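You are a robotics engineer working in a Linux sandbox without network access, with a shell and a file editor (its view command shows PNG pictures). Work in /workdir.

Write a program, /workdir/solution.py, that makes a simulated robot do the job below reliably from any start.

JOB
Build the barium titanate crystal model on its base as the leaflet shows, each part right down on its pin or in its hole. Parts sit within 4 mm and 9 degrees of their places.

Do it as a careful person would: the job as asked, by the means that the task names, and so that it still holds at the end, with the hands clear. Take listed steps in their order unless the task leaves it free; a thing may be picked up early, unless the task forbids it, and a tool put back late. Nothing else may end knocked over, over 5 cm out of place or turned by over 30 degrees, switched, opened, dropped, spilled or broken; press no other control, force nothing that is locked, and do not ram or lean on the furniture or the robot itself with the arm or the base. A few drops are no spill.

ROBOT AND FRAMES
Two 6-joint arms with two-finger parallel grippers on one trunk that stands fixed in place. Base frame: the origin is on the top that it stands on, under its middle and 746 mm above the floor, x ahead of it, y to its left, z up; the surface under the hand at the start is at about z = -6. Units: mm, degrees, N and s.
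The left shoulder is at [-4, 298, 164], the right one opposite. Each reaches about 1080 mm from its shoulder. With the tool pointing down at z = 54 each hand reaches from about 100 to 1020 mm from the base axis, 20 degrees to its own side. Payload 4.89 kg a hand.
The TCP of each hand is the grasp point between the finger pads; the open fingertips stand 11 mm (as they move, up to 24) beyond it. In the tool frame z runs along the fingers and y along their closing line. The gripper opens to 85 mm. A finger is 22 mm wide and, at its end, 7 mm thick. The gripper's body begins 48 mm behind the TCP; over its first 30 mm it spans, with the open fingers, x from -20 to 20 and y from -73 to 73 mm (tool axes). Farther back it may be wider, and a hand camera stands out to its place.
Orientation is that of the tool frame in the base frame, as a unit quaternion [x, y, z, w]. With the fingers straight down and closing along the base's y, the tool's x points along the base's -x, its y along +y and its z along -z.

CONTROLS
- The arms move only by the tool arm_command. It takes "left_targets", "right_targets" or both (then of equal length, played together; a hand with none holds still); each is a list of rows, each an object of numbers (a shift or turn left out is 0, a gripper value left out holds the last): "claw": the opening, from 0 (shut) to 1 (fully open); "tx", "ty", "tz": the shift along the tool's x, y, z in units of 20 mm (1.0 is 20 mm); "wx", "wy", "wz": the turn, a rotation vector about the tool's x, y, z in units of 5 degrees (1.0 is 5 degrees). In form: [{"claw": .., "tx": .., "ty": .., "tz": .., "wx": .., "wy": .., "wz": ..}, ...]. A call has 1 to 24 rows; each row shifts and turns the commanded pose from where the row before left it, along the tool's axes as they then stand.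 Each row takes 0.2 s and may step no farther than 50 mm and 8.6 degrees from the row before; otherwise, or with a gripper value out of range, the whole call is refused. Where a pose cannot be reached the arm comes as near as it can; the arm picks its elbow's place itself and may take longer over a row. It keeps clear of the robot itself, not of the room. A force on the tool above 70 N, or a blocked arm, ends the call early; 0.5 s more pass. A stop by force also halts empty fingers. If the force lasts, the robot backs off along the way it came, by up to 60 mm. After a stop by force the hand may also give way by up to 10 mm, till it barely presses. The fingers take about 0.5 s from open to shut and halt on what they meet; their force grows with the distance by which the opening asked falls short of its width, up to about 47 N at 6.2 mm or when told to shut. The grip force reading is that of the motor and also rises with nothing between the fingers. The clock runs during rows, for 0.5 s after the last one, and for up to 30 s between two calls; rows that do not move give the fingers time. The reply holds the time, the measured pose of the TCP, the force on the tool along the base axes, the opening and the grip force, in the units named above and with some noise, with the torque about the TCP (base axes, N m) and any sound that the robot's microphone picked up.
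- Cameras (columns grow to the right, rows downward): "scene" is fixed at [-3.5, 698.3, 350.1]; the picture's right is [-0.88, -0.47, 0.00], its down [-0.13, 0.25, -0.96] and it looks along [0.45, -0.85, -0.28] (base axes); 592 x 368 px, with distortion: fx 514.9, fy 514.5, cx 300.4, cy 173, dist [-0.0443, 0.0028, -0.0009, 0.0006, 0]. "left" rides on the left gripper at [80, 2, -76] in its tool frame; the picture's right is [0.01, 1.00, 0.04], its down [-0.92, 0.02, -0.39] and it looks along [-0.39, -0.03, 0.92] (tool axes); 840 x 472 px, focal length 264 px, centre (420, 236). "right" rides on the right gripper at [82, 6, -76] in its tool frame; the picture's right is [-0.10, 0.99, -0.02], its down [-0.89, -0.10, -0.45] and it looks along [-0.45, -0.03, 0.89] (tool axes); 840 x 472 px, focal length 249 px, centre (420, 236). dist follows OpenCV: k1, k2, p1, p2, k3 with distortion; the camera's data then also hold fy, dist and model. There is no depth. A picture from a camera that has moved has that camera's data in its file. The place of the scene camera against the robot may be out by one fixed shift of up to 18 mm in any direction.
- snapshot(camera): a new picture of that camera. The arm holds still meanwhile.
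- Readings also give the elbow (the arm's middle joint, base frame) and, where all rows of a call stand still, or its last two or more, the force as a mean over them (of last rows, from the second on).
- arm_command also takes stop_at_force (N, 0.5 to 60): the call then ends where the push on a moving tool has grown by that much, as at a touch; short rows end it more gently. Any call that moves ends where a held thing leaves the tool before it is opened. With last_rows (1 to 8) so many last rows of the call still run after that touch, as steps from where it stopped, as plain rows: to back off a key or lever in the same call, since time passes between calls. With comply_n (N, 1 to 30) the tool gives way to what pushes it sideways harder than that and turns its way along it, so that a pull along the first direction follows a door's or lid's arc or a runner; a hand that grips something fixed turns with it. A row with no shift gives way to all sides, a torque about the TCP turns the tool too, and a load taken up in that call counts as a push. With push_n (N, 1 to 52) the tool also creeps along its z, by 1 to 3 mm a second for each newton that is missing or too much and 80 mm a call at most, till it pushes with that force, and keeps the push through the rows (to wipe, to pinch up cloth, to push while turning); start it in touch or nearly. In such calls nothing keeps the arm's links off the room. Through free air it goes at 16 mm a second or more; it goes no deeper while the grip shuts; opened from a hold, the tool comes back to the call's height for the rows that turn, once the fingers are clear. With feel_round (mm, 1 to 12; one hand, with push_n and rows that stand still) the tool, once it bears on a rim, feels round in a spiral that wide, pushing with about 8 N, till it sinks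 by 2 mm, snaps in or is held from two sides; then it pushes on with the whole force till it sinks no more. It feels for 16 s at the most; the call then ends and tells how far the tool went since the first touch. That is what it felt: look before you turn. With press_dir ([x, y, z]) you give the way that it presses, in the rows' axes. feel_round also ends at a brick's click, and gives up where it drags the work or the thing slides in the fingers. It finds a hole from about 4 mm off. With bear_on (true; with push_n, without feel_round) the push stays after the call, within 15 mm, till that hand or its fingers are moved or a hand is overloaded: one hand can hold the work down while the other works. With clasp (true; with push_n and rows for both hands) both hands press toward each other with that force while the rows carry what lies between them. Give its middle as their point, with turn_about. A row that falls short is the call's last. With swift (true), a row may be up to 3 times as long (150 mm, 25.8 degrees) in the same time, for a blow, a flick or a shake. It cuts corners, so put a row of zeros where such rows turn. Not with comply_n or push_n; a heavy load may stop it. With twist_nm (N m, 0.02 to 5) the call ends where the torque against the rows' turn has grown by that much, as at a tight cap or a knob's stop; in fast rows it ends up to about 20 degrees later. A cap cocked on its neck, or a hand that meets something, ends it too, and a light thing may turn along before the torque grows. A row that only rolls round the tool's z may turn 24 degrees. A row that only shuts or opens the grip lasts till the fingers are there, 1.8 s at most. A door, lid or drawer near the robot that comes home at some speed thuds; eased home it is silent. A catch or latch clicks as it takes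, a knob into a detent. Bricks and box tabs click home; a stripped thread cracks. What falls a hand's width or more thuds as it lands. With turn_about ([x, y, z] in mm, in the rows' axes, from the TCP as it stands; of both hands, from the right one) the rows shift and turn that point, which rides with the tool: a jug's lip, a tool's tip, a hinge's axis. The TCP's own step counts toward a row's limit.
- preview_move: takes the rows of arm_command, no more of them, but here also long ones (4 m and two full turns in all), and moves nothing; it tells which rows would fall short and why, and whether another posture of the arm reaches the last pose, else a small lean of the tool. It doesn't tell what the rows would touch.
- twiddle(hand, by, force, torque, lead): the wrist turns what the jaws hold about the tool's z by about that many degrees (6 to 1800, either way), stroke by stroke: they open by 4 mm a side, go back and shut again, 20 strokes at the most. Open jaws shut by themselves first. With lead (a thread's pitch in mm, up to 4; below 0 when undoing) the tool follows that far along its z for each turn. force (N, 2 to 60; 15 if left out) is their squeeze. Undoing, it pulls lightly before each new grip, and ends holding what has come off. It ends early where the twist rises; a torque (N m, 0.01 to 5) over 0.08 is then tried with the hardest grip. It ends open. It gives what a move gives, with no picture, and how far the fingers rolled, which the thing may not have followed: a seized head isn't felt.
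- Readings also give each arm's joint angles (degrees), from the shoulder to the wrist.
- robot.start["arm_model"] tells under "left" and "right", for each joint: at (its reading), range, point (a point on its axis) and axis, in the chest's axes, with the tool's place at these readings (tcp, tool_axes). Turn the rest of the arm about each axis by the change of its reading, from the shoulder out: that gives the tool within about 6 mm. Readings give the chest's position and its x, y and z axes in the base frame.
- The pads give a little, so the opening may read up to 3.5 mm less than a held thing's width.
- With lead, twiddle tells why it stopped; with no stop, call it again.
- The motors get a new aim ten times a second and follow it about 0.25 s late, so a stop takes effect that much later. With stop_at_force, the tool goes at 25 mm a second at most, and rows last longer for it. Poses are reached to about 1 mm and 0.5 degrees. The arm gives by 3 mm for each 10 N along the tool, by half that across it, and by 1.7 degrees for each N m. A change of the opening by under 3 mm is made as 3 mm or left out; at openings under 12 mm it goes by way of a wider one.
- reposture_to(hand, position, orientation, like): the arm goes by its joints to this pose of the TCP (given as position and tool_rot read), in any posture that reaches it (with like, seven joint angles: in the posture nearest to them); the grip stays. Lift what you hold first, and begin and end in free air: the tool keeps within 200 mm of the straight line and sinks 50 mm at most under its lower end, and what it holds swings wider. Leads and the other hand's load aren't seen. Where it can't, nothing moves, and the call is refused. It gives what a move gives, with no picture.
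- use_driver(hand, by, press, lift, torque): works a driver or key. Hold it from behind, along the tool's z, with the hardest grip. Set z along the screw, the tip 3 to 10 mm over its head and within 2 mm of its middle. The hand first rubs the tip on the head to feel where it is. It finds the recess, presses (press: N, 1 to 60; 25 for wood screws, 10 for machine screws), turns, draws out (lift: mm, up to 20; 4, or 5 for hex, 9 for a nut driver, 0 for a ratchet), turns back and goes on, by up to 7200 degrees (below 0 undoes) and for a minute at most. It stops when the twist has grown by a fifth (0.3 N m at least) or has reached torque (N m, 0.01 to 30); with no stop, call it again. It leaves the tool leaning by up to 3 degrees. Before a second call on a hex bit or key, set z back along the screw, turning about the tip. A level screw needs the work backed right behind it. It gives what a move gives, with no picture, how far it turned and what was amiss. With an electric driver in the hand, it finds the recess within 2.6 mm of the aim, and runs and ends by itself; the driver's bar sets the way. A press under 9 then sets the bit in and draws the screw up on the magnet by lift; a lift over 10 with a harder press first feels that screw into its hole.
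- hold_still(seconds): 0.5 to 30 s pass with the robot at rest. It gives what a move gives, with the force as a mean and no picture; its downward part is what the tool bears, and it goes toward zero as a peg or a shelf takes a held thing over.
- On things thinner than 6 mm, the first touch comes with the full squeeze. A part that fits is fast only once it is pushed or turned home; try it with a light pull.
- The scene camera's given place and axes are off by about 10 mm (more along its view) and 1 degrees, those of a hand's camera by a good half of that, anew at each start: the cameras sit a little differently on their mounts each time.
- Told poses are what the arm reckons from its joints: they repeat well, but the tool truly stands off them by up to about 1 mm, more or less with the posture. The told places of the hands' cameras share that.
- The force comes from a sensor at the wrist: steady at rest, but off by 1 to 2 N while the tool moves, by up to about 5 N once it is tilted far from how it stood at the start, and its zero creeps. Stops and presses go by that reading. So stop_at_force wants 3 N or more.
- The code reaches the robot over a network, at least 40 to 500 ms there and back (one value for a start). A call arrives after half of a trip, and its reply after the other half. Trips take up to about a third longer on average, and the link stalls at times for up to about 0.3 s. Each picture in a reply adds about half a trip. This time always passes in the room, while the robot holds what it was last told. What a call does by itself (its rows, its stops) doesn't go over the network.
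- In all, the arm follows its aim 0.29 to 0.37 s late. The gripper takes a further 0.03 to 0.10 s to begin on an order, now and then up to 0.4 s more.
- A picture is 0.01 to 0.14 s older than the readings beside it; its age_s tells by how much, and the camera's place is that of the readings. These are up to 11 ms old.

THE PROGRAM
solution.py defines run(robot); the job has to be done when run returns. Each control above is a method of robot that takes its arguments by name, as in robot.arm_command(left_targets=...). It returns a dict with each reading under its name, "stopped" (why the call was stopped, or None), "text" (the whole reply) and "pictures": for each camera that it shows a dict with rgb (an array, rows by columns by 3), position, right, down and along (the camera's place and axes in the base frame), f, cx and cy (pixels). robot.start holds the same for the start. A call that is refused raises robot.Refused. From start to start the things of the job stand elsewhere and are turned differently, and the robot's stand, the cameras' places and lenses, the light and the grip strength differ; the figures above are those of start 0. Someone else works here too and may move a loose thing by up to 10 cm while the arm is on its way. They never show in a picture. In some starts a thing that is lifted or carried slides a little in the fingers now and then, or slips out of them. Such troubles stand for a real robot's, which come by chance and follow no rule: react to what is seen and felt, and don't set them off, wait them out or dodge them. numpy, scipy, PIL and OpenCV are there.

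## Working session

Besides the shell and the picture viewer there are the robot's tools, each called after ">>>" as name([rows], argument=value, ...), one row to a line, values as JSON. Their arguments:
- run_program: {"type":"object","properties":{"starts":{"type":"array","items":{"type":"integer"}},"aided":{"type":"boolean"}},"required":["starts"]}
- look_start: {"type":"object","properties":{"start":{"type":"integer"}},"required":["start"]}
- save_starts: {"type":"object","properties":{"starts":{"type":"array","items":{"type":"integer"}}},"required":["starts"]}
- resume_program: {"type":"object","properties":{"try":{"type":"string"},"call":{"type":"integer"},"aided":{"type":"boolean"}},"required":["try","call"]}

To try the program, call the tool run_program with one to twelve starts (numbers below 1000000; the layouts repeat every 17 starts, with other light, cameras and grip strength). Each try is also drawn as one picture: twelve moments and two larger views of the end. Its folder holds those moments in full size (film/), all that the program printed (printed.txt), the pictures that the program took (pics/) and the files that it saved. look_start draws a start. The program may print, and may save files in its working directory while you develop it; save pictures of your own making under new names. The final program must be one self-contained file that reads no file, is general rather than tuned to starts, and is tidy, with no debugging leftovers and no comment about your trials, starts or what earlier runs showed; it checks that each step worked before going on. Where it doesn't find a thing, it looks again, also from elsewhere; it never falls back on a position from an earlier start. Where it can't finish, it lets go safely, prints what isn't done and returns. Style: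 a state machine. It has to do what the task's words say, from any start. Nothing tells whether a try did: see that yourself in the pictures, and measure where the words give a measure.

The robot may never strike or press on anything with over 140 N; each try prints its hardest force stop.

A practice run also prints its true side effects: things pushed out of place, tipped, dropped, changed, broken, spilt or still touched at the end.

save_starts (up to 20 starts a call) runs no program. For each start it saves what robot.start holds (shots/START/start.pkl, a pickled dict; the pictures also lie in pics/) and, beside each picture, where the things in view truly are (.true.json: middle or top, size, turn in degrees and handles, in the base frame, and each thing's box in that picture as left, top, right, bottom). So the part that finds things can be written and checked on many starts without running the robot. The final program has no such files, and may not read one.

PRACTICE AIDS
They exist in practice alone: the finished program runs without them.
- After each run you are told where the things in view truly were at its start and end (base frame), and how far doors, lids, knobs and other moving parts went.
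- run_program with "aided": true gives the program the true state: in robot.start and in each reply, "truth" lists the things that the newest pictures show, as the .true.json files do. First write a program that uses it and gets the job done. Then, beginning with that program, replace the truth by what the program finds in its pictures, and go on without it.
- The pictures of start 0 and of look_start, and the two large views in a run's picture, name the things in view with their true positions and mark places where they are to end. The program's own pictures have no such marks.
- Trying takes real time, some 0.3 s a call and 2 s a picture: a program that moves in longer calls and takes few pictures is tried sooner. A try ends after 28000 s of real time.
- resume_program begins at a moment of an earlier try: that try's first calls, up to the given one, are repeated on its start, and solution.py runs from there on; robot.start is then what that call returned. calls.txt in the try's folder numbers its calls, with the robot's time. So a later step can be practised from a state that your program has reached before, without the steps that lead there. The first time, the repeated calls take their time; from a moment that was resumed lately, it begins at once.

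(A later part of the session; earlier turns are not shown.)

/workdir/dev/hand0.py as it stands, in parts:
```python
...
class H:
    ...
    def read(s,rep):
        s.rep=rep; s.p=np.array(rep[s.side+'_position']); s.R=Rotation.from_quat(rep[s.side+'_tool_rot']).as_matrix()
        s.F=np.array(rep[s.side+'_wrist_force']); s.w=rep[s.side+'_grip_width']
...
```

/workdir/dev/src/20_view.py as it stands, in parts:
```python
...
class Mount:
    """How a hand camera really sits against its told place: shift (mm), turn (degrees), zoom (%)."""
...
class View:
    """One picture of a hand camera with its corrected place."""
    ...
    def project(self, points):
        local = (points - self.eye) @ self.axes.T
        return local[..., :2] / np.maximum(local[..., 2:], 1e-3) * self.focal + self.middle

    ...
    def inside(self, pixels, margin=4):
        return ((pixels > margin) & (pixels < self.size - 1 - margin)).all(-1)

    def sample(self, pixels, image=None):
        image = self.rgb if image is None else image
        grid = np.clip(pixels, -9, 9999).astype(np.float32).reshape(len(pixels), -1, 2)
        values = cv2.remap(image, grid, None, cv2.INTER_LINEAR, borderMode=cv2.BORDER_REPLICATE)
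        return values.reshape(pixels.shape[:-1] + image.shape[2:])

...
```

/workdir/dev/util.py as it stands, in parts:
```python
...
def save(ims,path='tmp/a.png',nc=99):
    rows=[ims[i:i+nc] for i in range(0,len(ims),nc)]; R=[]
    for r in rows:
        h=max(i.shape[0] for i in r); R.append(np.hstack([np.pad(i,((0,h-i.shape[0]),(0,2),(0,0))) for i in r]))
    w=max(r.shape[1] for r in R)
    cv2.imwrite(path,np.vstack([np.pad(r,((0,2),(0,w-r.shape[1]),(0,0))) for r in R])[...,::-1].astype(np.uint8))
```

>>> run_program(starts=[1,3,4,5,6,8,9,10,11,13,15,16], aided=true)

```text
start 1: the program ran to its end; ended at 34 s after 31 calls; force stops 0; side effects: none; picture: runs/006_start1/film.png
truly, at the start (base frame, mm): crystal model base middle [331.0, -85.0, 15.0], turned -91.0 degrees; green ball middle [237.0, -239.0, 23.0], turned 60.0 degrees; green ball middle [309.0, -267.0, 23.0], turned -46.0 degrees; corner rod middle [270.0, 163.0, 62.0], turned -85.0 degrees; green ball middle [226.0, -304.0, 23.0], turned 47.0 degrees; green ball middle [279.0, -335.0, 23.0], turned 112.0 degrees; corner rod middle [326.0, 167.0, 62.0], turned -85.0 degrees; green ball middle [211.0, -386.0, 23.0], turned -53.0 degrees; green ball middle [260.0, -396.0, 23.0], turned -42.0 degrees; corner rod middle [382.0, 172.0, 62.0], turned -85.0 degrees; green ball middle [201.0, -450.0, 23.0], turned -128.0 degrees; green ball middle [262.0, -462.0, 23.0], turned 133.0 degrees; corner rod middle [425.0, 160.0, 60.0], turned -122.0 degrees; stalked red ball middle [279.0, 123.0, 49.0], turned -122.0 degrees; stalked red ball middle [331.0, 107.0, 51.0], turned -85.0 degrees; stalked red ball middle [370.0, 114.0, 49.0], turned -54.0 degrees
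truly, at the end (base frame, mm): crystal model base middle [331.0, -85.0, 15.0], turned -91.0 degrees; green ball middle [237.0, -239.0, 23.0], turned 60.0 degrees; green ball middle [309.0, -267.0, 23.0], turned -46.0 degrees; corner rod middle [270.0, 163.0, 62.0], turned -85.0 degrees; green ball middle [226.0, -304.0, 23.0], turned 47.0 degrees; green ball middle [279.0, -335.0, 23.0], turned 112.0 degrees; corner rod middle [326.0, 167.0, 62.0], turned -85.0 degrees; green ball middle [211.0, -386.0, 23.0], turned -53.0 degrees; green ball middle [260.0, -396.0, 23.0], turned -42.0 degrees; corner rod middle [382.0, 172.0, 62.0], turned -85.0 degrees; green ball middle [201.0, -450.0, 23.0], turned -128.0 degrees; green ball middle [262.0, -462.0, 23.0], turned 133.0 degrees; corner rod middle [425.0, 160.0, 60.0], turned -122.0 degrees; stalked red ball middle [279.0, 123.0, 49.0], turned -122.0 degrees; stalked red ball middle [331.0, 107.0, 51.0], turned -85.0 degrees; stalked red ball middle [370.0, 114.0, 49.0], turned -54.0 degrees
29.507997035980225

start 3: the program ran to its end; ended at 36 s after 31 calls; force stops 0; side effects: none; picture: runs/006_start3/film.png
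truly, at the start (base frame, mm): crystal model base middle [372.0, 19.0, 11.0], turned -97.0 degrees; green ball middle [282.0, 410.0, 19.0], turned 150.0 degrees; green ball middle [332.0, 392.0, 19.0], turned -32.0 degrees; corner rod middle [256.0, -283.0, 56.0], turned 37.0 degrees; green ball middle [255.0, 355.0, 19.0], turned -84.0 degrees; green ball middle [342.0, 337.0, 19.0], turned -145.0 degrees; corner rod middle [278.0, -301.0, 56.0], turned -83.0 degrees; green ball middle [276.0, 259.0, 19.0], turned -78.0 degrees; green ball middle [324.0, 289.0, 19.0], turned 170.0 degrees; corner rod middle [344.0, -328.0, 56.0], turned 19.0 degrees; green ball middle [261.0, 213.0, 19.0], turned 176.0 degrees; green ball middle [331.0, 186.0, 19.0], turned -127.0 degrees; corner rod middle [409.0, -284.0, 56.0], turned -134.0 degrees; stalked red ball middle [247.0, -363.0, 48.0], turned -91.0 degrees; stalked red ball middle [283.0, -366.0, 46.0], turned -45.0 degrees; stalked red ball middle [360.0, -364.0, 48.0], turned -91.0 degrees
truly, at the end (base frame, mm): crystal model base middle [372.0, 19.0, 11.0], turned -97.0 degrees; green ball middle [282.0, 410.0, 19.0], turned 150.0 degrees; green ball middle [332.0, 392.0, 19.0], turned -32.0 degrees; corner rod middle [256.0, -283.0, 56.0], turned 37.0 degrees; green ball middle [255.0, 355.0, 19.0], turned -84.0 degrees; green ball middle [342.0, 337.0, 19.0], turned -145.0 degrees; corner rod middle [278.0, -301.0, 56.0], turned -83.0 degrees; green ball middle [276.0, 259.0, 19.0], turned -78.0 degrees; green ball middle [324.0, 289.0, 19.0], turned 170.0 degrees; corner rod middle [344.0, -328.0, 56.0], turned 19.0 degrees; green ball middle [261.0, 213.0, 19.0], turned 176.0 degrees; green ball middle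 [331.0, 186.0, 19.0], turned -127.0 degrees; corner rod middle [409.0, -284.0, 56.0], turned -134.0 degrees; stalked red ball middle [247.0, -363.0, 48.0], turned -91.0 degrees; stalked red ball middle [283.0, -366.0, 46.0], turned -45.0 degrees; stalked red ball middle [360.0, -364.0, 48.0], turned -91.0 degrees
29.509928941726685

start 4: the program ran to its end; ended at 32 s after 31 calls; force stops 0; side effects: none; picture: runs/006_start4/film.png
truly, at the start (base frame, mm): crystal model base middle [367.0, -128.0, 17.0], turned -97.0 degrees; green ball middle [272.0, 249.0, 25.0], turned 47.0 degrees; green ball middle [337.0, 245.0, 25.0], turned 45.0 degrees; corner rod middle [223.0, -440.0, 63.0], turned -154.0 degrees; green ball middle [277.0, 203.0, 25.0], turned 55.0 degrees; green ball middle [347.0, 198.0, 25.0], turned 86.0 degrees; corner rod middle [272.0, -459.0, 63.0], turned -70.0 degrees; green ball middle [273.0, 135.0, 25.0], turned 54.0 degrees; green ball middle [342.0, 130.0, 25.0], turned -84.0 degrees; corner rod middle [299.0, -474.0, 63.0], turned 99.0 degrees; green ball middle [268.0, 67.0, 25.0], turned -90.0 degrees; green ball middle [338.0, 63.0, 25.0], turned -86.0 degrees; corner rod middle [368.0, -465.0, 65.0], turned -95.0 degrees; stalked red ball middle [170.0, -513.0, 52.0], turned -173.0 degrees; stalked red ball middle [247.0, -518.0, 54.0], turned -95.0 degrees; stalked red ball middle [305.0, -523.0, 54.0], turned -95.0 degrees
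truly, at the end (base frame, mm): crystal model base middle [367.0, -128.0, 17.0], turned -97.0 degrees; green ball middle [272.0, 249.0, 25.0], turned 47.0 degrees; green ball middle [337.0, 245.0, 25.0], turned 45.0 degrees; green ball middle [277.0, 203.0, 25.0], turned 55.0 degrees; green ball middle [347.0, 198.0, 25.0], turned 86.0 degrees; green ball middle [273.0, 135.0, 25.0], turned 54.0 degrees; green ball middle [342.0, 130.0, 25.0], turned -84.0 degrees; green ball middle [268.0, 67.0, 25.0], turned -90.0 degrees; green ball middle [338.0, 63.0, 25.0], turned -86.0 degrees; stalked red ball middle [305.0, -523.0, 54.0], turned -95.0 degrees; stalked red ball middle [347.0, -522.0, 52.0], turned -1.0 degrees; drilled red ball middle [408.0, 233.0, 22.0], turned -57.0 degrees; drilled red ball middle [394.0, 84.0, 22.0], turned 102.0 degrees; blue centre ball middle [427.0, 140.0, 66.0], turned 1.0 degrees; square frame middle [291.0, -352.0, 23.0], turned 88.0 degrees; crystal model leaflet middle [586.0, -146.0, 129.0], turned -97.0 degrees
27.965758562088013

start 5: the program ran to its end; ended at 35 s after 31 calls; force stops 0; side effects: none; picture: runs/006_start5/film.png
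truly, at the start (base frame, mm): crystal model base middle [302.0, -35.0, 17.0], turned -81.0 degrees; green ball middle [431.0, -370.0, 25.0], turned -178.0 degrees; green ball middle [381.0, -387.0, 25.0], turned -130.0 degrees; corner rod middle [397.0, 276.0, 65.0], turned -140.0 degrees; green ball middle [417.0, -321.0, 25.0], turned -128.0 degrees; green ball middle [362.0, -319.0, 25.0], turned 174.0 degrees; corner rod middle [325.0, 284.0, 67.0], turned 100.0 degrees; green ball middle [384.0, -263.0, 25.0], turned -43.0 degrees; green ball middle [335.0, -264.0, 25.0], turned 0.0 degrees; corner rod middle [266.0, 274.0, 67.0], turned 100.0 degrees; green ball middle [396.0, -207.0, 25.0], turned 16.0 degrees; green ball middle [323.0, -194.0, 25.0], turned -161.0 degrees; corner rod middle [206.0, 264.0, 67.0], turned 100.0 degrees; stalked red ball middle [350.0, 368.0, 53.0], turned 180.0 degrees; stalked red ball middle [314.0, 348.0, 55.0], turned 100.0 degrees; stalked red ball middle [255.0, 338.0, 55.0], turned 100.0 degrees
truly, at the end (base frame, mm): crystal model base middle [302.0, -35.0, 17.0], turned -81.0 degrees; corner rod middle [397.0, 276.0, 65.0], turned -140.0 degrees; green ball middle [417.0, -321.0, 25.0], turned -128.0 degrees; green ball middle [362.0, -319.0, 25.0], turned 174.0 degrees; corner rod middle [325.0, 284.0, 67.0], turned 100.0 degrees; green ball middle [384.0, -263.0, 25.0], turned -43.0 degrees; green ball middle [335.0, -264.0, 25.0], turned 0.0 degrees; corner rod middle [266.0, 274.0, 67.0], turned 100.0 degrees; green ball middle [396.0, -207.0, 25.0], turned 16.0 degrees; green ball middle [323.0, -194.0, 25.0], turned -161.0 degrees; corner rod middle [206.0, 264.0, 67.0], turned 100.0 degrees; stalked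 red ball middle [314.0, 348.0, 55.0], turned 100.0 degrees; stalked red ball middle [255.0, 338.0, 55.0], turned 100.0 degrees; stalked red ball middle [196.0, 328.0, 55.0], turned 100.0 degrees; drilled red ball middle [298.0, -396.0, 22.0], turned -21.0 degrees; drilled red ball middle [244.0, -208.0, 22.0], turned -5.0 degrees
29.620430946350098

start 6: the program ran to its end; ended at 30 s after 31 calls; force stops 0; side effects: none; picture: runs/006_start6/film.png
truly, at the start (base frame, mm): crystal model base middle [380.0, -115.0, 10.0], turned -72.0 degrees; green ball middle [424.0, -496.0, 18.0], turned 59.0 degrees; green ball middle [353.0, -508.0, 18.0], turned -152.0 degrees; corner rod middle [441.0, 224.0, 56.0], turned 91.0 degrees; green ball middle [421.0, -403.0, 18.0], turned 13.0 degrees; green ball middle [380.0, -421.0, 18.0], turned -31.0 degrees; corner rod middle [376.0, 236.0, 55.0], turned -21.0 degrees; green ball middle [414.0, -346.0, 18.0], turned -157.0 degrees; green ball middle [368.0, -359.0, 18.0], turned -169.0 degrees; corner rod middle [318.0, 237.0, 55.0], turned 72.0 degrees; green ball middle [443.0, -283.0, 18.0], turned -28.0 degrees; green ball middle [395.0, -285.0, 18.0], turned 158.0 degrees; corner rod middle [258.0, 240.0, 55.0], turned 3.0 degrees; stalked red ball middle [411.0, 287.0, 44.0], turned -106.0 degrees; stalked red ball middle [371.0, 291.0, 44.0], turned -74.0 degrees; stalked red ball middle [315.0, 277.0, 44.0], turned 98.0 degrees
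truly, at the end (base frame, mm): crystal model base middle [380.0, -115.0, 10.0], turned -72.0 degrees; green ball middle [353.0, -508.0, 18.0], turned -152.0 degrees; green ball middle [421.0, -403.0, 18.0], turned 13.0 degrees; green ball middle [380.0, -421.0, 18.0], turned -31.0 degrees; corner rod middle [376.0, 236.0, 55.0], turned -21.0 degrees; green ball middle [414.0, -346.0, 18.0], turned -157.0 degrees; green ball middle [368.0, -359.0, 18.0], turned -169.0 degrees; corner rod middle [318.0, 237.0, 55.0], turned 72.0 degrees; green ball middle [443.0, -283.0, 18.0], turned -28.0 degrees; green ball middle [395.0, -285.0, 18.0], turned 158.0 degrees; corner rod middle [258.0, 240.0, 55.0], turned 3.0 degrees; stalked red ball middle [371.0, 291.0, 44.0], turned -74.0 degrees; stalked red ball middle [315.0, 277.0, 44.0], turned 98.0 degrees; stalked red ball middle [259.0, 294.0, 44.0], turned 129.0 degrees; drilled red ball middle [286.0, -465.0, 14.0], turned -104.0 degrees; drilled red ball middle [300.0, -307.0, 14.0], turned -21.0 degrees
25.89865207672119

start 8: the program ran to its end; ended at 42 s after 31 calls; force stops 0; side effects: none; picture: runs/006_start8/film.png
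truly, at the start (base frame, mm): crystal model base middle [340.0, -148.0, 12.0], turned -94.0 degrees; green ball middle [231.0, 215.0, 20.0], turned -110.0 degrees; green ball middle [304.0, 207.0, 20.0], turned 133.0 degrees; corner rod middle [197.0, -430.0, 60.0], turned -99.0 degrees; green ball middle [250.0, 174.0, 20.0], turned -68.0 degrees; green ball middle [322.0, 159.0, 20.0], turned 77.0 degrees; corner rod middle [254.0, -439.0, 60.0], turned -99.0 degrees; green ball middle [257.0, 88.0, 20.0], turned 60.0 degrees; green ball middle [315.0, 112.0, 20.0], turned 107.0 degrees; corner rod middle [333.0, -442.0, 58.0], turned -166.0 degrees; green ball middle [262.0, 21.0, 20.0], turned 176.0 degrees; green ball middle [337.0, 44.0, 20.0], turned 115.0 degrees; corner rod middle [367.0, -457.0, 60.0], turned -99.0 degrees; stalked red ball middle [187.0, -492.0, 49.0], turned -99.0 degrees; stalked red ball middle [244.0, -500.0, 49.0], turned -99.0 degrees; stalked red ball middle [284.0, -511.0, 47.0], turned -69.0 degrees
truly, at the end (base frame, mm): crystal model base middle [340.0, -148.0, 12.0], turned -94.0 degrees; green ball middle [231.0, 215.0, 20.0], turned -110.0 degrees; green ball middle [304.0, 207.0, 20.0], turned 133.0 degrees; corner rod middle [197.0, -430.0, 60.0], turned -99.0 degrees; green ball middle [250.0, 174.0, 20.0], turned -68.0 degrees; green ball middle [322.0, 159.0, 20.0], turned 77.0 degrees; corner rod middle [254.0, -439.0, 60.0], turned -99.0 degrees; green ball middle [257.0, 88.0, 20.0], turned 60.0 degrees; green ball middle [315.0, 112.0, 20.0], turned 107.0 degrees; corner rod middle [333.0, -442.0, 58.0], turned -166.0 degrees; green ball middle [262.0, 21.0, 20.0], turned 176.0 degrees; green ball middle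 [337.0, 44.0, 20.0], turned 115.0 degrees; corner rod middle [367.0, -457.0, 60.0], turned -99.0 degrees; stalked red ball middle [187.0, -492.0, 49.0], turned -99.0 degrees; stalked red ball middle [244.0, -500.0, 49.0], turned -99.0 degrees; stalked red ball middle [284.0, -511.0, 47.0], turned -69.0 degrees
33.33376955986023

start 9: the program ran to its end; ended at 38 s after 31 calls; force stops 0; side effects: none; picture: runs/006_start9/film.png
truly, at the start (base frame, mm): crystal model base middle [345.0, -159.0, 14.0], turned -106.0 degrees; green ball middle [259.0, 235.0, 21.0], turned 24.0 degrees; green ball middle [325.0, 236.0, 21.0], turned -167.0 degrees; corner rod middle [247.0, -493.0, 58.0], turned 115.0 degrees; green ball middle [255.0, 170.0, 21.0], turned 19.0 degrees; green ball middle [323.0, 159.0, 21.0], turned 126.0 degrees; corner rod middle [268.0, -470.0, 58.0], turned -13.0 degrees; green ball middle [276.0, 95.0, 21.0], turned -7.0 degrees; green ball middle [338.0, 113.0, 21.0], turned -41.0 degrees; corner rod middle [318.0, -500.0, 58.0], turned 29.0 degrees; green ball middle [278.0, 29.0, 21.0], turned 15.0 degrees; green ball middle [341.0, 53.0, 21.0], turned -125.0 degrees; corner rod middle [359.0, -461.0, 58.0], turned -39.0 degrees; stalked red ball middle [288.0, -547.0, 49.0], turned -77.0 degrees; stalked red ball middle [327.0, -529.0, 48.0], turned 164.0 degrees; stalked red ball middle [383.0, -522.0, 48.0], turned 27.0 degrees
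truly, at the end (base frame, mm): crystal model base middle [345.0, -159.0, 14.0], turned -106.0 degrees; green ball middle [259.0, 235.0, 21.0], turned 24.0 degrees; green ball middle [325.0, 236.0, 21.0], turned -167.0 degrees; corner rod middle [247.0, -493.0, 58.0], turned 115.0 degrees; green ball middle [255.0, 170.0, 21.0], turned 19.0 degrees; green ball middle [323.0, 159.0, 21.0], turned 126.0 degrees; corner rod middle [268.0, -470.0, 58.0], turned -13.0 degrees; green ball middle [276.0, 95.0, 21.0], turned -7.0 degrees; green ball middle [338.0, 113.0, 21.0], turned -41.0 degrees; corner rod middle [318.0, -500.0, 58.0], turned 29.0 degrees; green ball middle [278.0, 29.0, 21.0], turned 15.0 degrees; green ball middle [341.0, 53.0, 21.0], turned -125.0 degrees; corner rod middle [359.0, -461.0, 58.0], turned -39.0 degrees; stalked red ball middle [234.0, -559.0, 49.0], turned -77.0 degrees; stalked red ball middle [288.0, -547.0, 49.0], turned -77.0 degrees; stalked red ball middle [327.0, -529.0, 48.0], turned 164.0 degrees
31.160192012786865

start 10: the program ran to its end; ended at 34 s after 31 calls; force stops 0; side effects: none; picture: runs/006_start10/film.png
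truly, at the start (base frame, mm): crystal model base middle [381.0, -28.0, 14.0], turned -91.0 degrees; green ball middle [232.0, -214.0, 22.0], turned 16.0 degrees; green ball middle [301.0, -218.0, 22.0], turned -62.0 degrees; corner rod middle [298.0, 201.0, 62.0], turned -97.0 degrees; green ball middle [229.0, -261.0, 22.0], turned 172.0 degrees; green ball middle [286.0, -264.0, 22.0], turned -23.0 degrees; corner rod middle [355.0, 193.0, 62.0], turned -97.0 degrees; green ball middle [246.0, -340.0, 22.0], turned 26.0 degrees; green ball middle [302.0, -327.0, 22.0], turned 31.0 degrees; corner rod middle [398.0, 191.0, 60.0], turned -80.0 degrees; green ball middle [221.0, -415.0, 22.0], turned -161.0 degrees; green ball middle [309.0, -419.0, 22.0], turned -99.0 degrees; corner rod middle [448.0, 182.0, 60.0], turned -33.0 degrees; stalked red ball middle [290.0, 139.0, 51.0], turned -97.0 degrees; stalked red ball middle [347.0, 132.0, 51.0], turned -97.0 degrees; stalked red ball middle [382.0, 140.0, 49.0], turned -26.0 degrees
truly, at the end (base frame, mm): crystal model base middle [381.0, -28.0, 14.0], turned -91.0 degrees; green ball middle [232.0, -214.0, 22.0], turned 16.0 degrees; green ball middle [301.0, -218.0, 22.0], turned -62.0 degrees; corner rod middle [298.0, 201.0, 62.0], turned -97.0 degrees; green ball middle [229.0, -261.0, 22.0], turned 172.0 degrees; green ball middle [286.0, -264.0, 22.0], turned -23.0 degrees; corner rod middle [355.0, 193.0, 62.0], turned -97.0 degrees; green ball middle [246.0, -340.0, 22.0], turned 26.0 degrees; green ball middle [302.0, -327.0, 22.0], turned 31.0 degrees; corner rod middle [398.0, 191.0, 60.0], turned -80.0 degrees; green ball middle [221.0, -415.0, 22.0], turned -161.0 degrees; green ball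 middle [309.0, -419.0, 22.0], turned -99.0 degrees; corner rod middle [448.0, 182.0, 60.0], turned -33.0 degrees; stalked red ball middle [290.0, 139.0, 51.0], turned -97.0 degrees; stalked red ball middle [347.0, 132.0, 51.0], turned -97.0 degrees; stalked red ball middle [382.0, 140.0, 49.0], turned -26.0 degrees
28.838401079177856

start 11: the program ran to its end; ended at 30 s after 31 calls; force stops 0; side effects: none; picture: runs/006_start11/film.png
truly, at the start (base frame, mm): crystal model base middle [339.0, -64.0, 9.0], turned -85.0 degrees; green ball middle [494.0, -454.0, 17.0], turned 127.0 degrees; green ball middle [406.0, -456.0, 17.0], turned 130.0 degrees; corner rod middle [441.0, 286.0, 56.0], turned 27.0 degrees; green ball middle [493.0, -386.0, 17.0], turned -115.0 degrees; green ball middle [399.0, -390.0, 17.0], turned -147.0 degrees; corner rod middle [361.0, 292.0, 56.0], turned 134.0 degrees; green ball middle [477.0, -329.0, 17.0], turned 173.0 degrees; green ball middle [398.0, -319.0, 17.0], turned 174.0 degrees; corner rod middle [282.0, 272.0, 56.0], turned -18.0 degrees; green ball middle [473.0, -254.0, 17.0], turned -51.0 degrees; green ball middle [424.0, -228.0, 17.0], turned -141.0 degrees; corner rod middle [251.0, 234.0, 56.0], turned -86.0 degrees; stalked red ball middle [421.0, 328.0, 45.0], turned -67.0 degrees; stalked red ball middle [369.0, 325.0, 45.0], turned -134.0 degrees; stalked red ball middle [284.0, 352.0, 45.0], turned 71.0 degrees
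truly, at the end (base frame, mm): crystal model base middle [339.0, -64.0, 9.0], turned -85.0 degrees; green ball middle [406.0, -456.0, 17.0], turned 130.0 degrees; corner rod middle [441.0, 286.0, 56.0], turned 27.0 degrees; green ball middle [399.0, -390.0, 17.0], turned -147.0 degrees; corner rod middle [361.0, 292.0, 56.0], turned 134.0 degrees; green ball middle [477.0, -329.0, 17.0], turned 173.0 degrees; green ball middle [398.0, -319.0, 17.0], turned 174.0 degrees; corner rod middle [282.0, 272.0, 56.0], turned -18.0 degrees; green ball middle [473.0, -254.0, 17.0], turned -51.0 degrees; green ball middle [424.0, -228.0, 17.0], turned -141.0 degrees; corner rod middle [251.0, 234.0, 56.0], turned -86.0 degrees; stalked red ball middle [421.0, 328.0, 45.0], turned -67.0 degrees; stalked red ball middle [369.0, 325.0, 45.0], turned -134.0 degrees; stalked red ball middle [284.0, 352.0, 45.0], turned 71.0 degrees; stalked red ball middle [227.0, 316.0, 45.0], turned -15.0 degrees; drilled red ball middle [344.0, -415.0, 14.0], turned -154.0 degrees
26.20075035095215

start 13: the program ran to its end; ended at 41 s after 31 calls; force stops 0; side effects: none; picture: runs/006_start13/film.png
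truly, at the start (base frame, mm): crystal model base middle [396.0, 6.0, 12.0], turned -87.0 degrees; green ball middle [251.0, 399.0, 20.0], turned -2.0 degrees; green ball middle [329.0, 397.0, 20.0], turned -62.0 degrees; corner rod middle [276.0, -305.0, 60.0], turned -85.0 degrees; green ball middle [282.0, 314.0, 20.0], turned 85.0 degrees; green ball middle [329.0, 318.0, 20.0], turned -59.0 degrees; corner rod middle [352.0, -285.0, 58.0], turned -151.0 degrees; green ball middle [249.0, 263.0, 20.0], turned 102.0 degrees; green ball middle [323.0, 234.0, 20.0], turned 79.0 degrees; corner rod middle [392.0, -295.0, 60.0], turned -85.0 degrees; green ball middle [237.0, 197.0, 20.0], turned -97.0 degrees; green ball middle [311.0, 165.0, 20.0], turned 47.0 degrees; corner rod middle [465.0, -274.0, 58.0], turned 79.0 degrees; stalked red ball middle [282.0, -368.0, 49.0], turned -85.0 degrees; stalked red ball middle [328.0, -388.0, 47.0], turned -82.0 degrees; stalked red ball middle [397.0, -358.0, 49.0], turned -85.0 degrees
truly, at the end (base frame, mm): crystal model base middle [396.0, 6.0, 12.0], turned -87.0 degrees; green ball middle [251.0, 399.0, 20.0], turned -2.0 degrees; green ball middle [329.0, 397.0, 20.0], turned -62.0 degrees; corner rod middle [276.0, -305.0, 60.0], turned -85.0 degrees; green ball middle [282.0, 314.0, 20.0], turned 85.0 degrees; green ball middle [329.0, 318.0, 20.0], turned -59.0 degrees; corner rod middle [352.0, -285.0, 58.0], turned -151.0 degrees; green ball middle [249.0, 263.0, 20.0], turned 102.0 degrees; green ball middle [323.0, 234.0, 20.0], turned 79.0 degrees; corner rod middle [392.0, -295.0, 60.0], turned -85.0 degrees; green ball middle [237.0, 197.0, 20.0], turned -97.0 degrees; green ball middle [311.0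, 165.0, 20.0], turned 47.0 degrees; corner rod middle [465.0, -274.0, 58.0], turned 79.0 degrees; stalked red ball middle [282.0, -368.0, 49.0], turned -85.0 degrees; drilled red ball middle [415.0, 369.0, 17.0], turned 96.0 degrees; drilled red ball middle [358.0, 195.0, 17.0], turned 49.0 degrees
31.14724373817444

start 15: the program ran to its end; ended at 33 s after 31 calls; force stops 0; side effects: none; picture: runs/006_start15/film.png
truly, at the start (base frame, mm): crystal model base middle [295.0, -84.0, 8.0], turned -95.0 degrees; green ball middle [333.0, -436.0, 16.0], turned 83.0 degrees; green ball middle [245.0, -434.0, 16.0], turned 166.0 degrees; corner rod middle [411.0, 233.0, 55.0], turned 149.0 degrees; green ball middle [314.0, -387.0, 16.0], turned 137.0 degrees; green ball middle [269.0, -377.0, 16.0], turned 80.0 degrees; corner rod middle [356.0, 232.0, 55.0], turned -64.0 degrees; green ball middle [342.0, -337.0, 16.0], turned -112.0 degrees; green ball middle [263.0, -294.0, 16.0], turned -147.0 degrees; corner rod middle [319.0, 235.0, 57.0], turned 88.0 degrees; green ball middle [357.0, -251.0, 16.0], turned -149.0 degrees; green ball middle [287.0, -241.0, 16.0], turned -98.0 degrees; corner rod middle [241.0, 221.0, 55.0], turned 1.0 degrees; stalked red ball middle [451.0, 281.0, 44.0], turned 8.0 degrees; stalked red ball middle [385.0, 283.0, 44.0], turned 73.0 degrees; stalked red ball middle [322.0, 299.0, 46.0], turned 88.0 degrees
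truly, at the end (base frame, mm): crystal model base middle [295.0, -84.0, 8.0], turned -95.0 degrees; green ball middle [333.0, -436.0, 16.0], turned 83.0 degrees; green ball middle [245.0, -434.0, 16.0], turned 166.0 degrees; green ball middle [314.0, -387.0, 16.0], turned 137.0 degrees; green ball middle [269.0, -377.0, 16.0], turned 80.0 degrees; corner rod middle [356.0, 232.0, 55.0], turned -64.0 degrees; green ball middle [342.0, -337.0, 16.0], turned -112.0 degrees; green ball middle [263.0, -294.0, 16.0], turned -147.0 degrees; corner rod middle [319.0, 235.0, 57.0], turned 88.0 degrees; green ball middle [357.0, -251.0, 16.0], turned -149.0 degrees; green ball middle [287.0, -241.0, 16.0], turned -98.0 degrees; corner rod middle [241.0, 221.0, 55.0], turned 1.0 degrees; stalked red ball middle [275.0, 283.0, 44.0], turned -141.0 degrees; drilled red ball middle [171.0, -427.0, 13.0], turned -168.0 degrees; drilled red ball middle [209.0, -251.0, 13.0], turned -159.0 degrees; blue centre ball middle [213.0, -340.0, 58.0], turned -180.0 degrees
27.961334705352783

start 16: the program ran to its end; ended at 47 s after 31 calls; force stops 0; side effects: none; picture: runs/006_start16/film.png
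truly, at the start (base frame, mm): crystal model base middle [323.0, -129.0, 13.0], turned -96.0 degrees; green ball middle [282.0, 254.0, 22.0], turned -89.0 degrees; green ball middle [355.0, 257.0, 22.0], turned -71.0 degrees; corner rod middle [196.0, -461.0, 62.0], turned 48.0 degrees; green ball middle [282.0, 193.0, 22.0], turned 48.0 degrees; green ball middle [338.0, 187.0, 22.0], turned -72.0 degrees; corner rod middle [263.0, -447.0, 64.0], turned -94.0 degrees; green ball middle [250.0, 135.0, 22.0], turned -10.0 degrees; green ball middle [322.0, 118.0, 22.0], turned -61.0 degrees; corner rod middle [308.0, -457.0, 62.0], turned 27.0 degrees; green ball middle [229.0, 41.0, 22.0], turned 61.0 degrees; green ball middle [305.0, 48.0, 22.0], turned 161.0 degrees; corner rod middle [387.0, -434.0, 62.0], turned 90.0 degrees; stalked red ball middle [258.0, -513.0, 52.0], turned -94.0 degrees; stalked red ball middle [319.0, -517.0, 52.0], turned -94.0 degrees; stalked red ball middle [380.0, -522.0, 52.0], turned -94.0 degrees
truly, at the end (base frame, mm): crystal model base middle [323.0, -129.0, 13.0], turned -96.0 degrees; green ball middle [282.0, 254.0, 22.0], turned -89.0 degrees; green ball middle [355.0, 257.0, 22.0], turned -71.0 degrees; corner rod middle [196.0, -461.0, 62.0], turned 48.0 degrees; green ball middle [282.0, 193.0, 22.0], turned 48.0 degrees; green ball middle [338.0, 187.0, 22.0], turned -72.0 degrees; corner rod middle [263.0, -447.0, 64.0], turned -94.0 degrees; green ball middle [250.0, 135.0, 22.0], turned -10.0 degrees; green ball middle [322.0, 118.0, 22.0], turned -61.0 degrees; corner rod middle [308.0, -457.0, 62.0], turned 27.0 degrees; green ball middle [229.0, 41.0, 22.0], turned 61.0 degrees; green ball middle [305.0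, 48.0, 22.0], turned 161.0 degrees; corner rod middle [387.0, -434.0, 62.0], turned 90.0 degrees; stalked red ball middle [197.0, -509.0, 52.0], turned -94.0 degrees; stalked red ball middle [258.0, -513.0, 52.0], turned -94.0 degrees; stalked red ball middle [319.0, -517.0, 52.0], turned -94.0 degrees
35.534991979599
```

```bash
cd /workdir; ls runs; tail -3 runs/*_start16/out.txt | cut -c1-900
```

```text
002_start0
003_start0
005_start0
006_start1
006_start10
006_start11
006_start13
006_start15
006_start16
006_start3
006_start4
006_start5
006_start6
006_start8
006_start9
right aim [ 331.68 -178.24  161.  ] err [1.02 0.54 0.4 ] [ 0.03 -0.14  0.01] F [ 0.  -0.2 -0.6] w 85.2 0.1 {'t': 45.0}
{'stopped': None, 'text': 'right hand would fall short: row 1 (row 1: the arm would meet the other arm; short by 475.0 mm and 0.0 degrees; no clear posture reaches the last pose from here)', 'right hand would fall short': 'row 1 (row 1: the arm would meet the other arm; short by 475.0 mm and 0.0 degrees; no clear posture reaches the last pose from here)', 'truth': [{'name': 'crystal model base', 'centre': [323.0, -129.0, 13.0], 'size': [204.0, 204.0, 38.0], 'yaw': -96.0, 'tilt': 0, 'foot_top_z': [-6.0, 32.0]}, {'name': 'green ball', 'centre': [282.0, 254.0, 22.0], 'size': [36.0, 35.0, 35.0], 'yaw': -89.0, 'tilt': 0, 'foot_top_z': [4.0, 39.0]}, {'name': 'green ball', 'centre': [355.0, 257.0, 22.0], 'size': [36.0, 35.0, 35.0], 'yaw': -71.0, 'tilt': 0, 'foot_top_z': [4.0, 39.0]}, {'name': 'corner rod', 'centre': [196.0, -461.0, 62.0], 'size': [13.0, 13.0, 115.0], 'yaw': 48.0, 'tilt': 0, 'fo
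{'stopped': None, 'text': 'every row is in reach', 'every row is in reach': '', 'truth': [{'name': 'crystal model base', 'centre': [323.0, -129.0, 13.0], 'size': [204.0, 204.0, 38.0], 'yaw': -96.0, 'tilt': 0, 'foot_top_z': [-6.0, 32.0]}, {'name': 'green ball', 'centre': [282.0, 254.0, 22.0], 'size': [36.0, 35.0, 35.0], 'yaw': -89.0, 'tilt': 0, 'foot_top_z': [4.0, 39.0]}, {'name': 'green ball', 'centre': [355.0, 257.0, 22.0], 'size': [36.0, 35.0, 35.0], 'yaw': -71.0, 'tilt': 0, 'foot_top_z': [4.0, 39.0]}, {'name': 'corner rod', 'centre': [196.0, -461.0, 62.0], 'size': [13.0, 13.0, 115.0], 'yaw': 48.0, 'tilt': 0, 'foot_top_z': [4.0, 120.0]}, {'name': 'green ball', 'centre': [282.0, 193.0, 22.0], 'size': [36.0, 35.0, 35.0], 'yaw': 48.0, 'tilt': 0, 'foot_top_z': [4.0, 39.0]}, {'name': 'green ball', 'centre': [338.0, 187.0, 22.0], 'size': [36.0, 35.0, 35.0], 'yaw': -72.0, 'tilt': 0, 'foot_top
```

```bash
cd /workdir
cat > dev/t3.py <<'EOF'
exec(open('dev/util.py').read())
ims=[]
for s in (1,4,5,6,9,11,13,15):
    L=pickle.load(open(f'runs/006_start{s}/log.pkl','rb'))
    T={}
    for l in L:
        for t in l['truth']: T[t['name']]=t
    b=T['crystal model base']; z=b['foot_top_z'][0]
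    print(s,b['centre'],{n:(t['centre'],t['size'],t['yaw']) for n,t in T.items() if n not in ('crystal model base','green ball','corner rod','stalked red ball','drilled red ball')})
    xs=np.arange(750,50,-2.8); ys=np.arange(600,-900,-2.8); P=np.stack(np.broadcast_arrays(xs[:,None],ys[None,:],z),-1)
    out=[]
    for l in L[:2]:
        v=View(l['pic'],Mount()); u=v.project(P); out.append(v.sample(u)*v.inside(u)[...,None])
    im=np.where((ys>b['centre'][1])[None,:,None],out[0],out[1]).astype(np.uint8)
    for y in range(-800,600,100): im[::6,int((600-y)/2.8)]=(255,255,0) if y else (255,0,0)
    for x in range(100,800,100): im[int((750-x)/2.8),::6]=(255,255,0)
    cv2.putText(im,str(s),(5,20),0,.7,(255,255,0),2)
    ims.append(im)
save(ims,nc=3)
EOF
python3 dev/t3.py
```

```text
1 [331.0, -85.0, 15.0] {}
4 [367.0, -128.0, 17.0] {}
5 [302.0, -35.0, 17.0] {}
6 [380.0, -115.0, 10.0] {}
9 [345.0, -159.0, 14.0] {}
11 [339.0, -64.0, 9.0] {}
13 [396.0, 6.0, 12.0] {}
15 [295.0, -84.0, 8.0] {}
```

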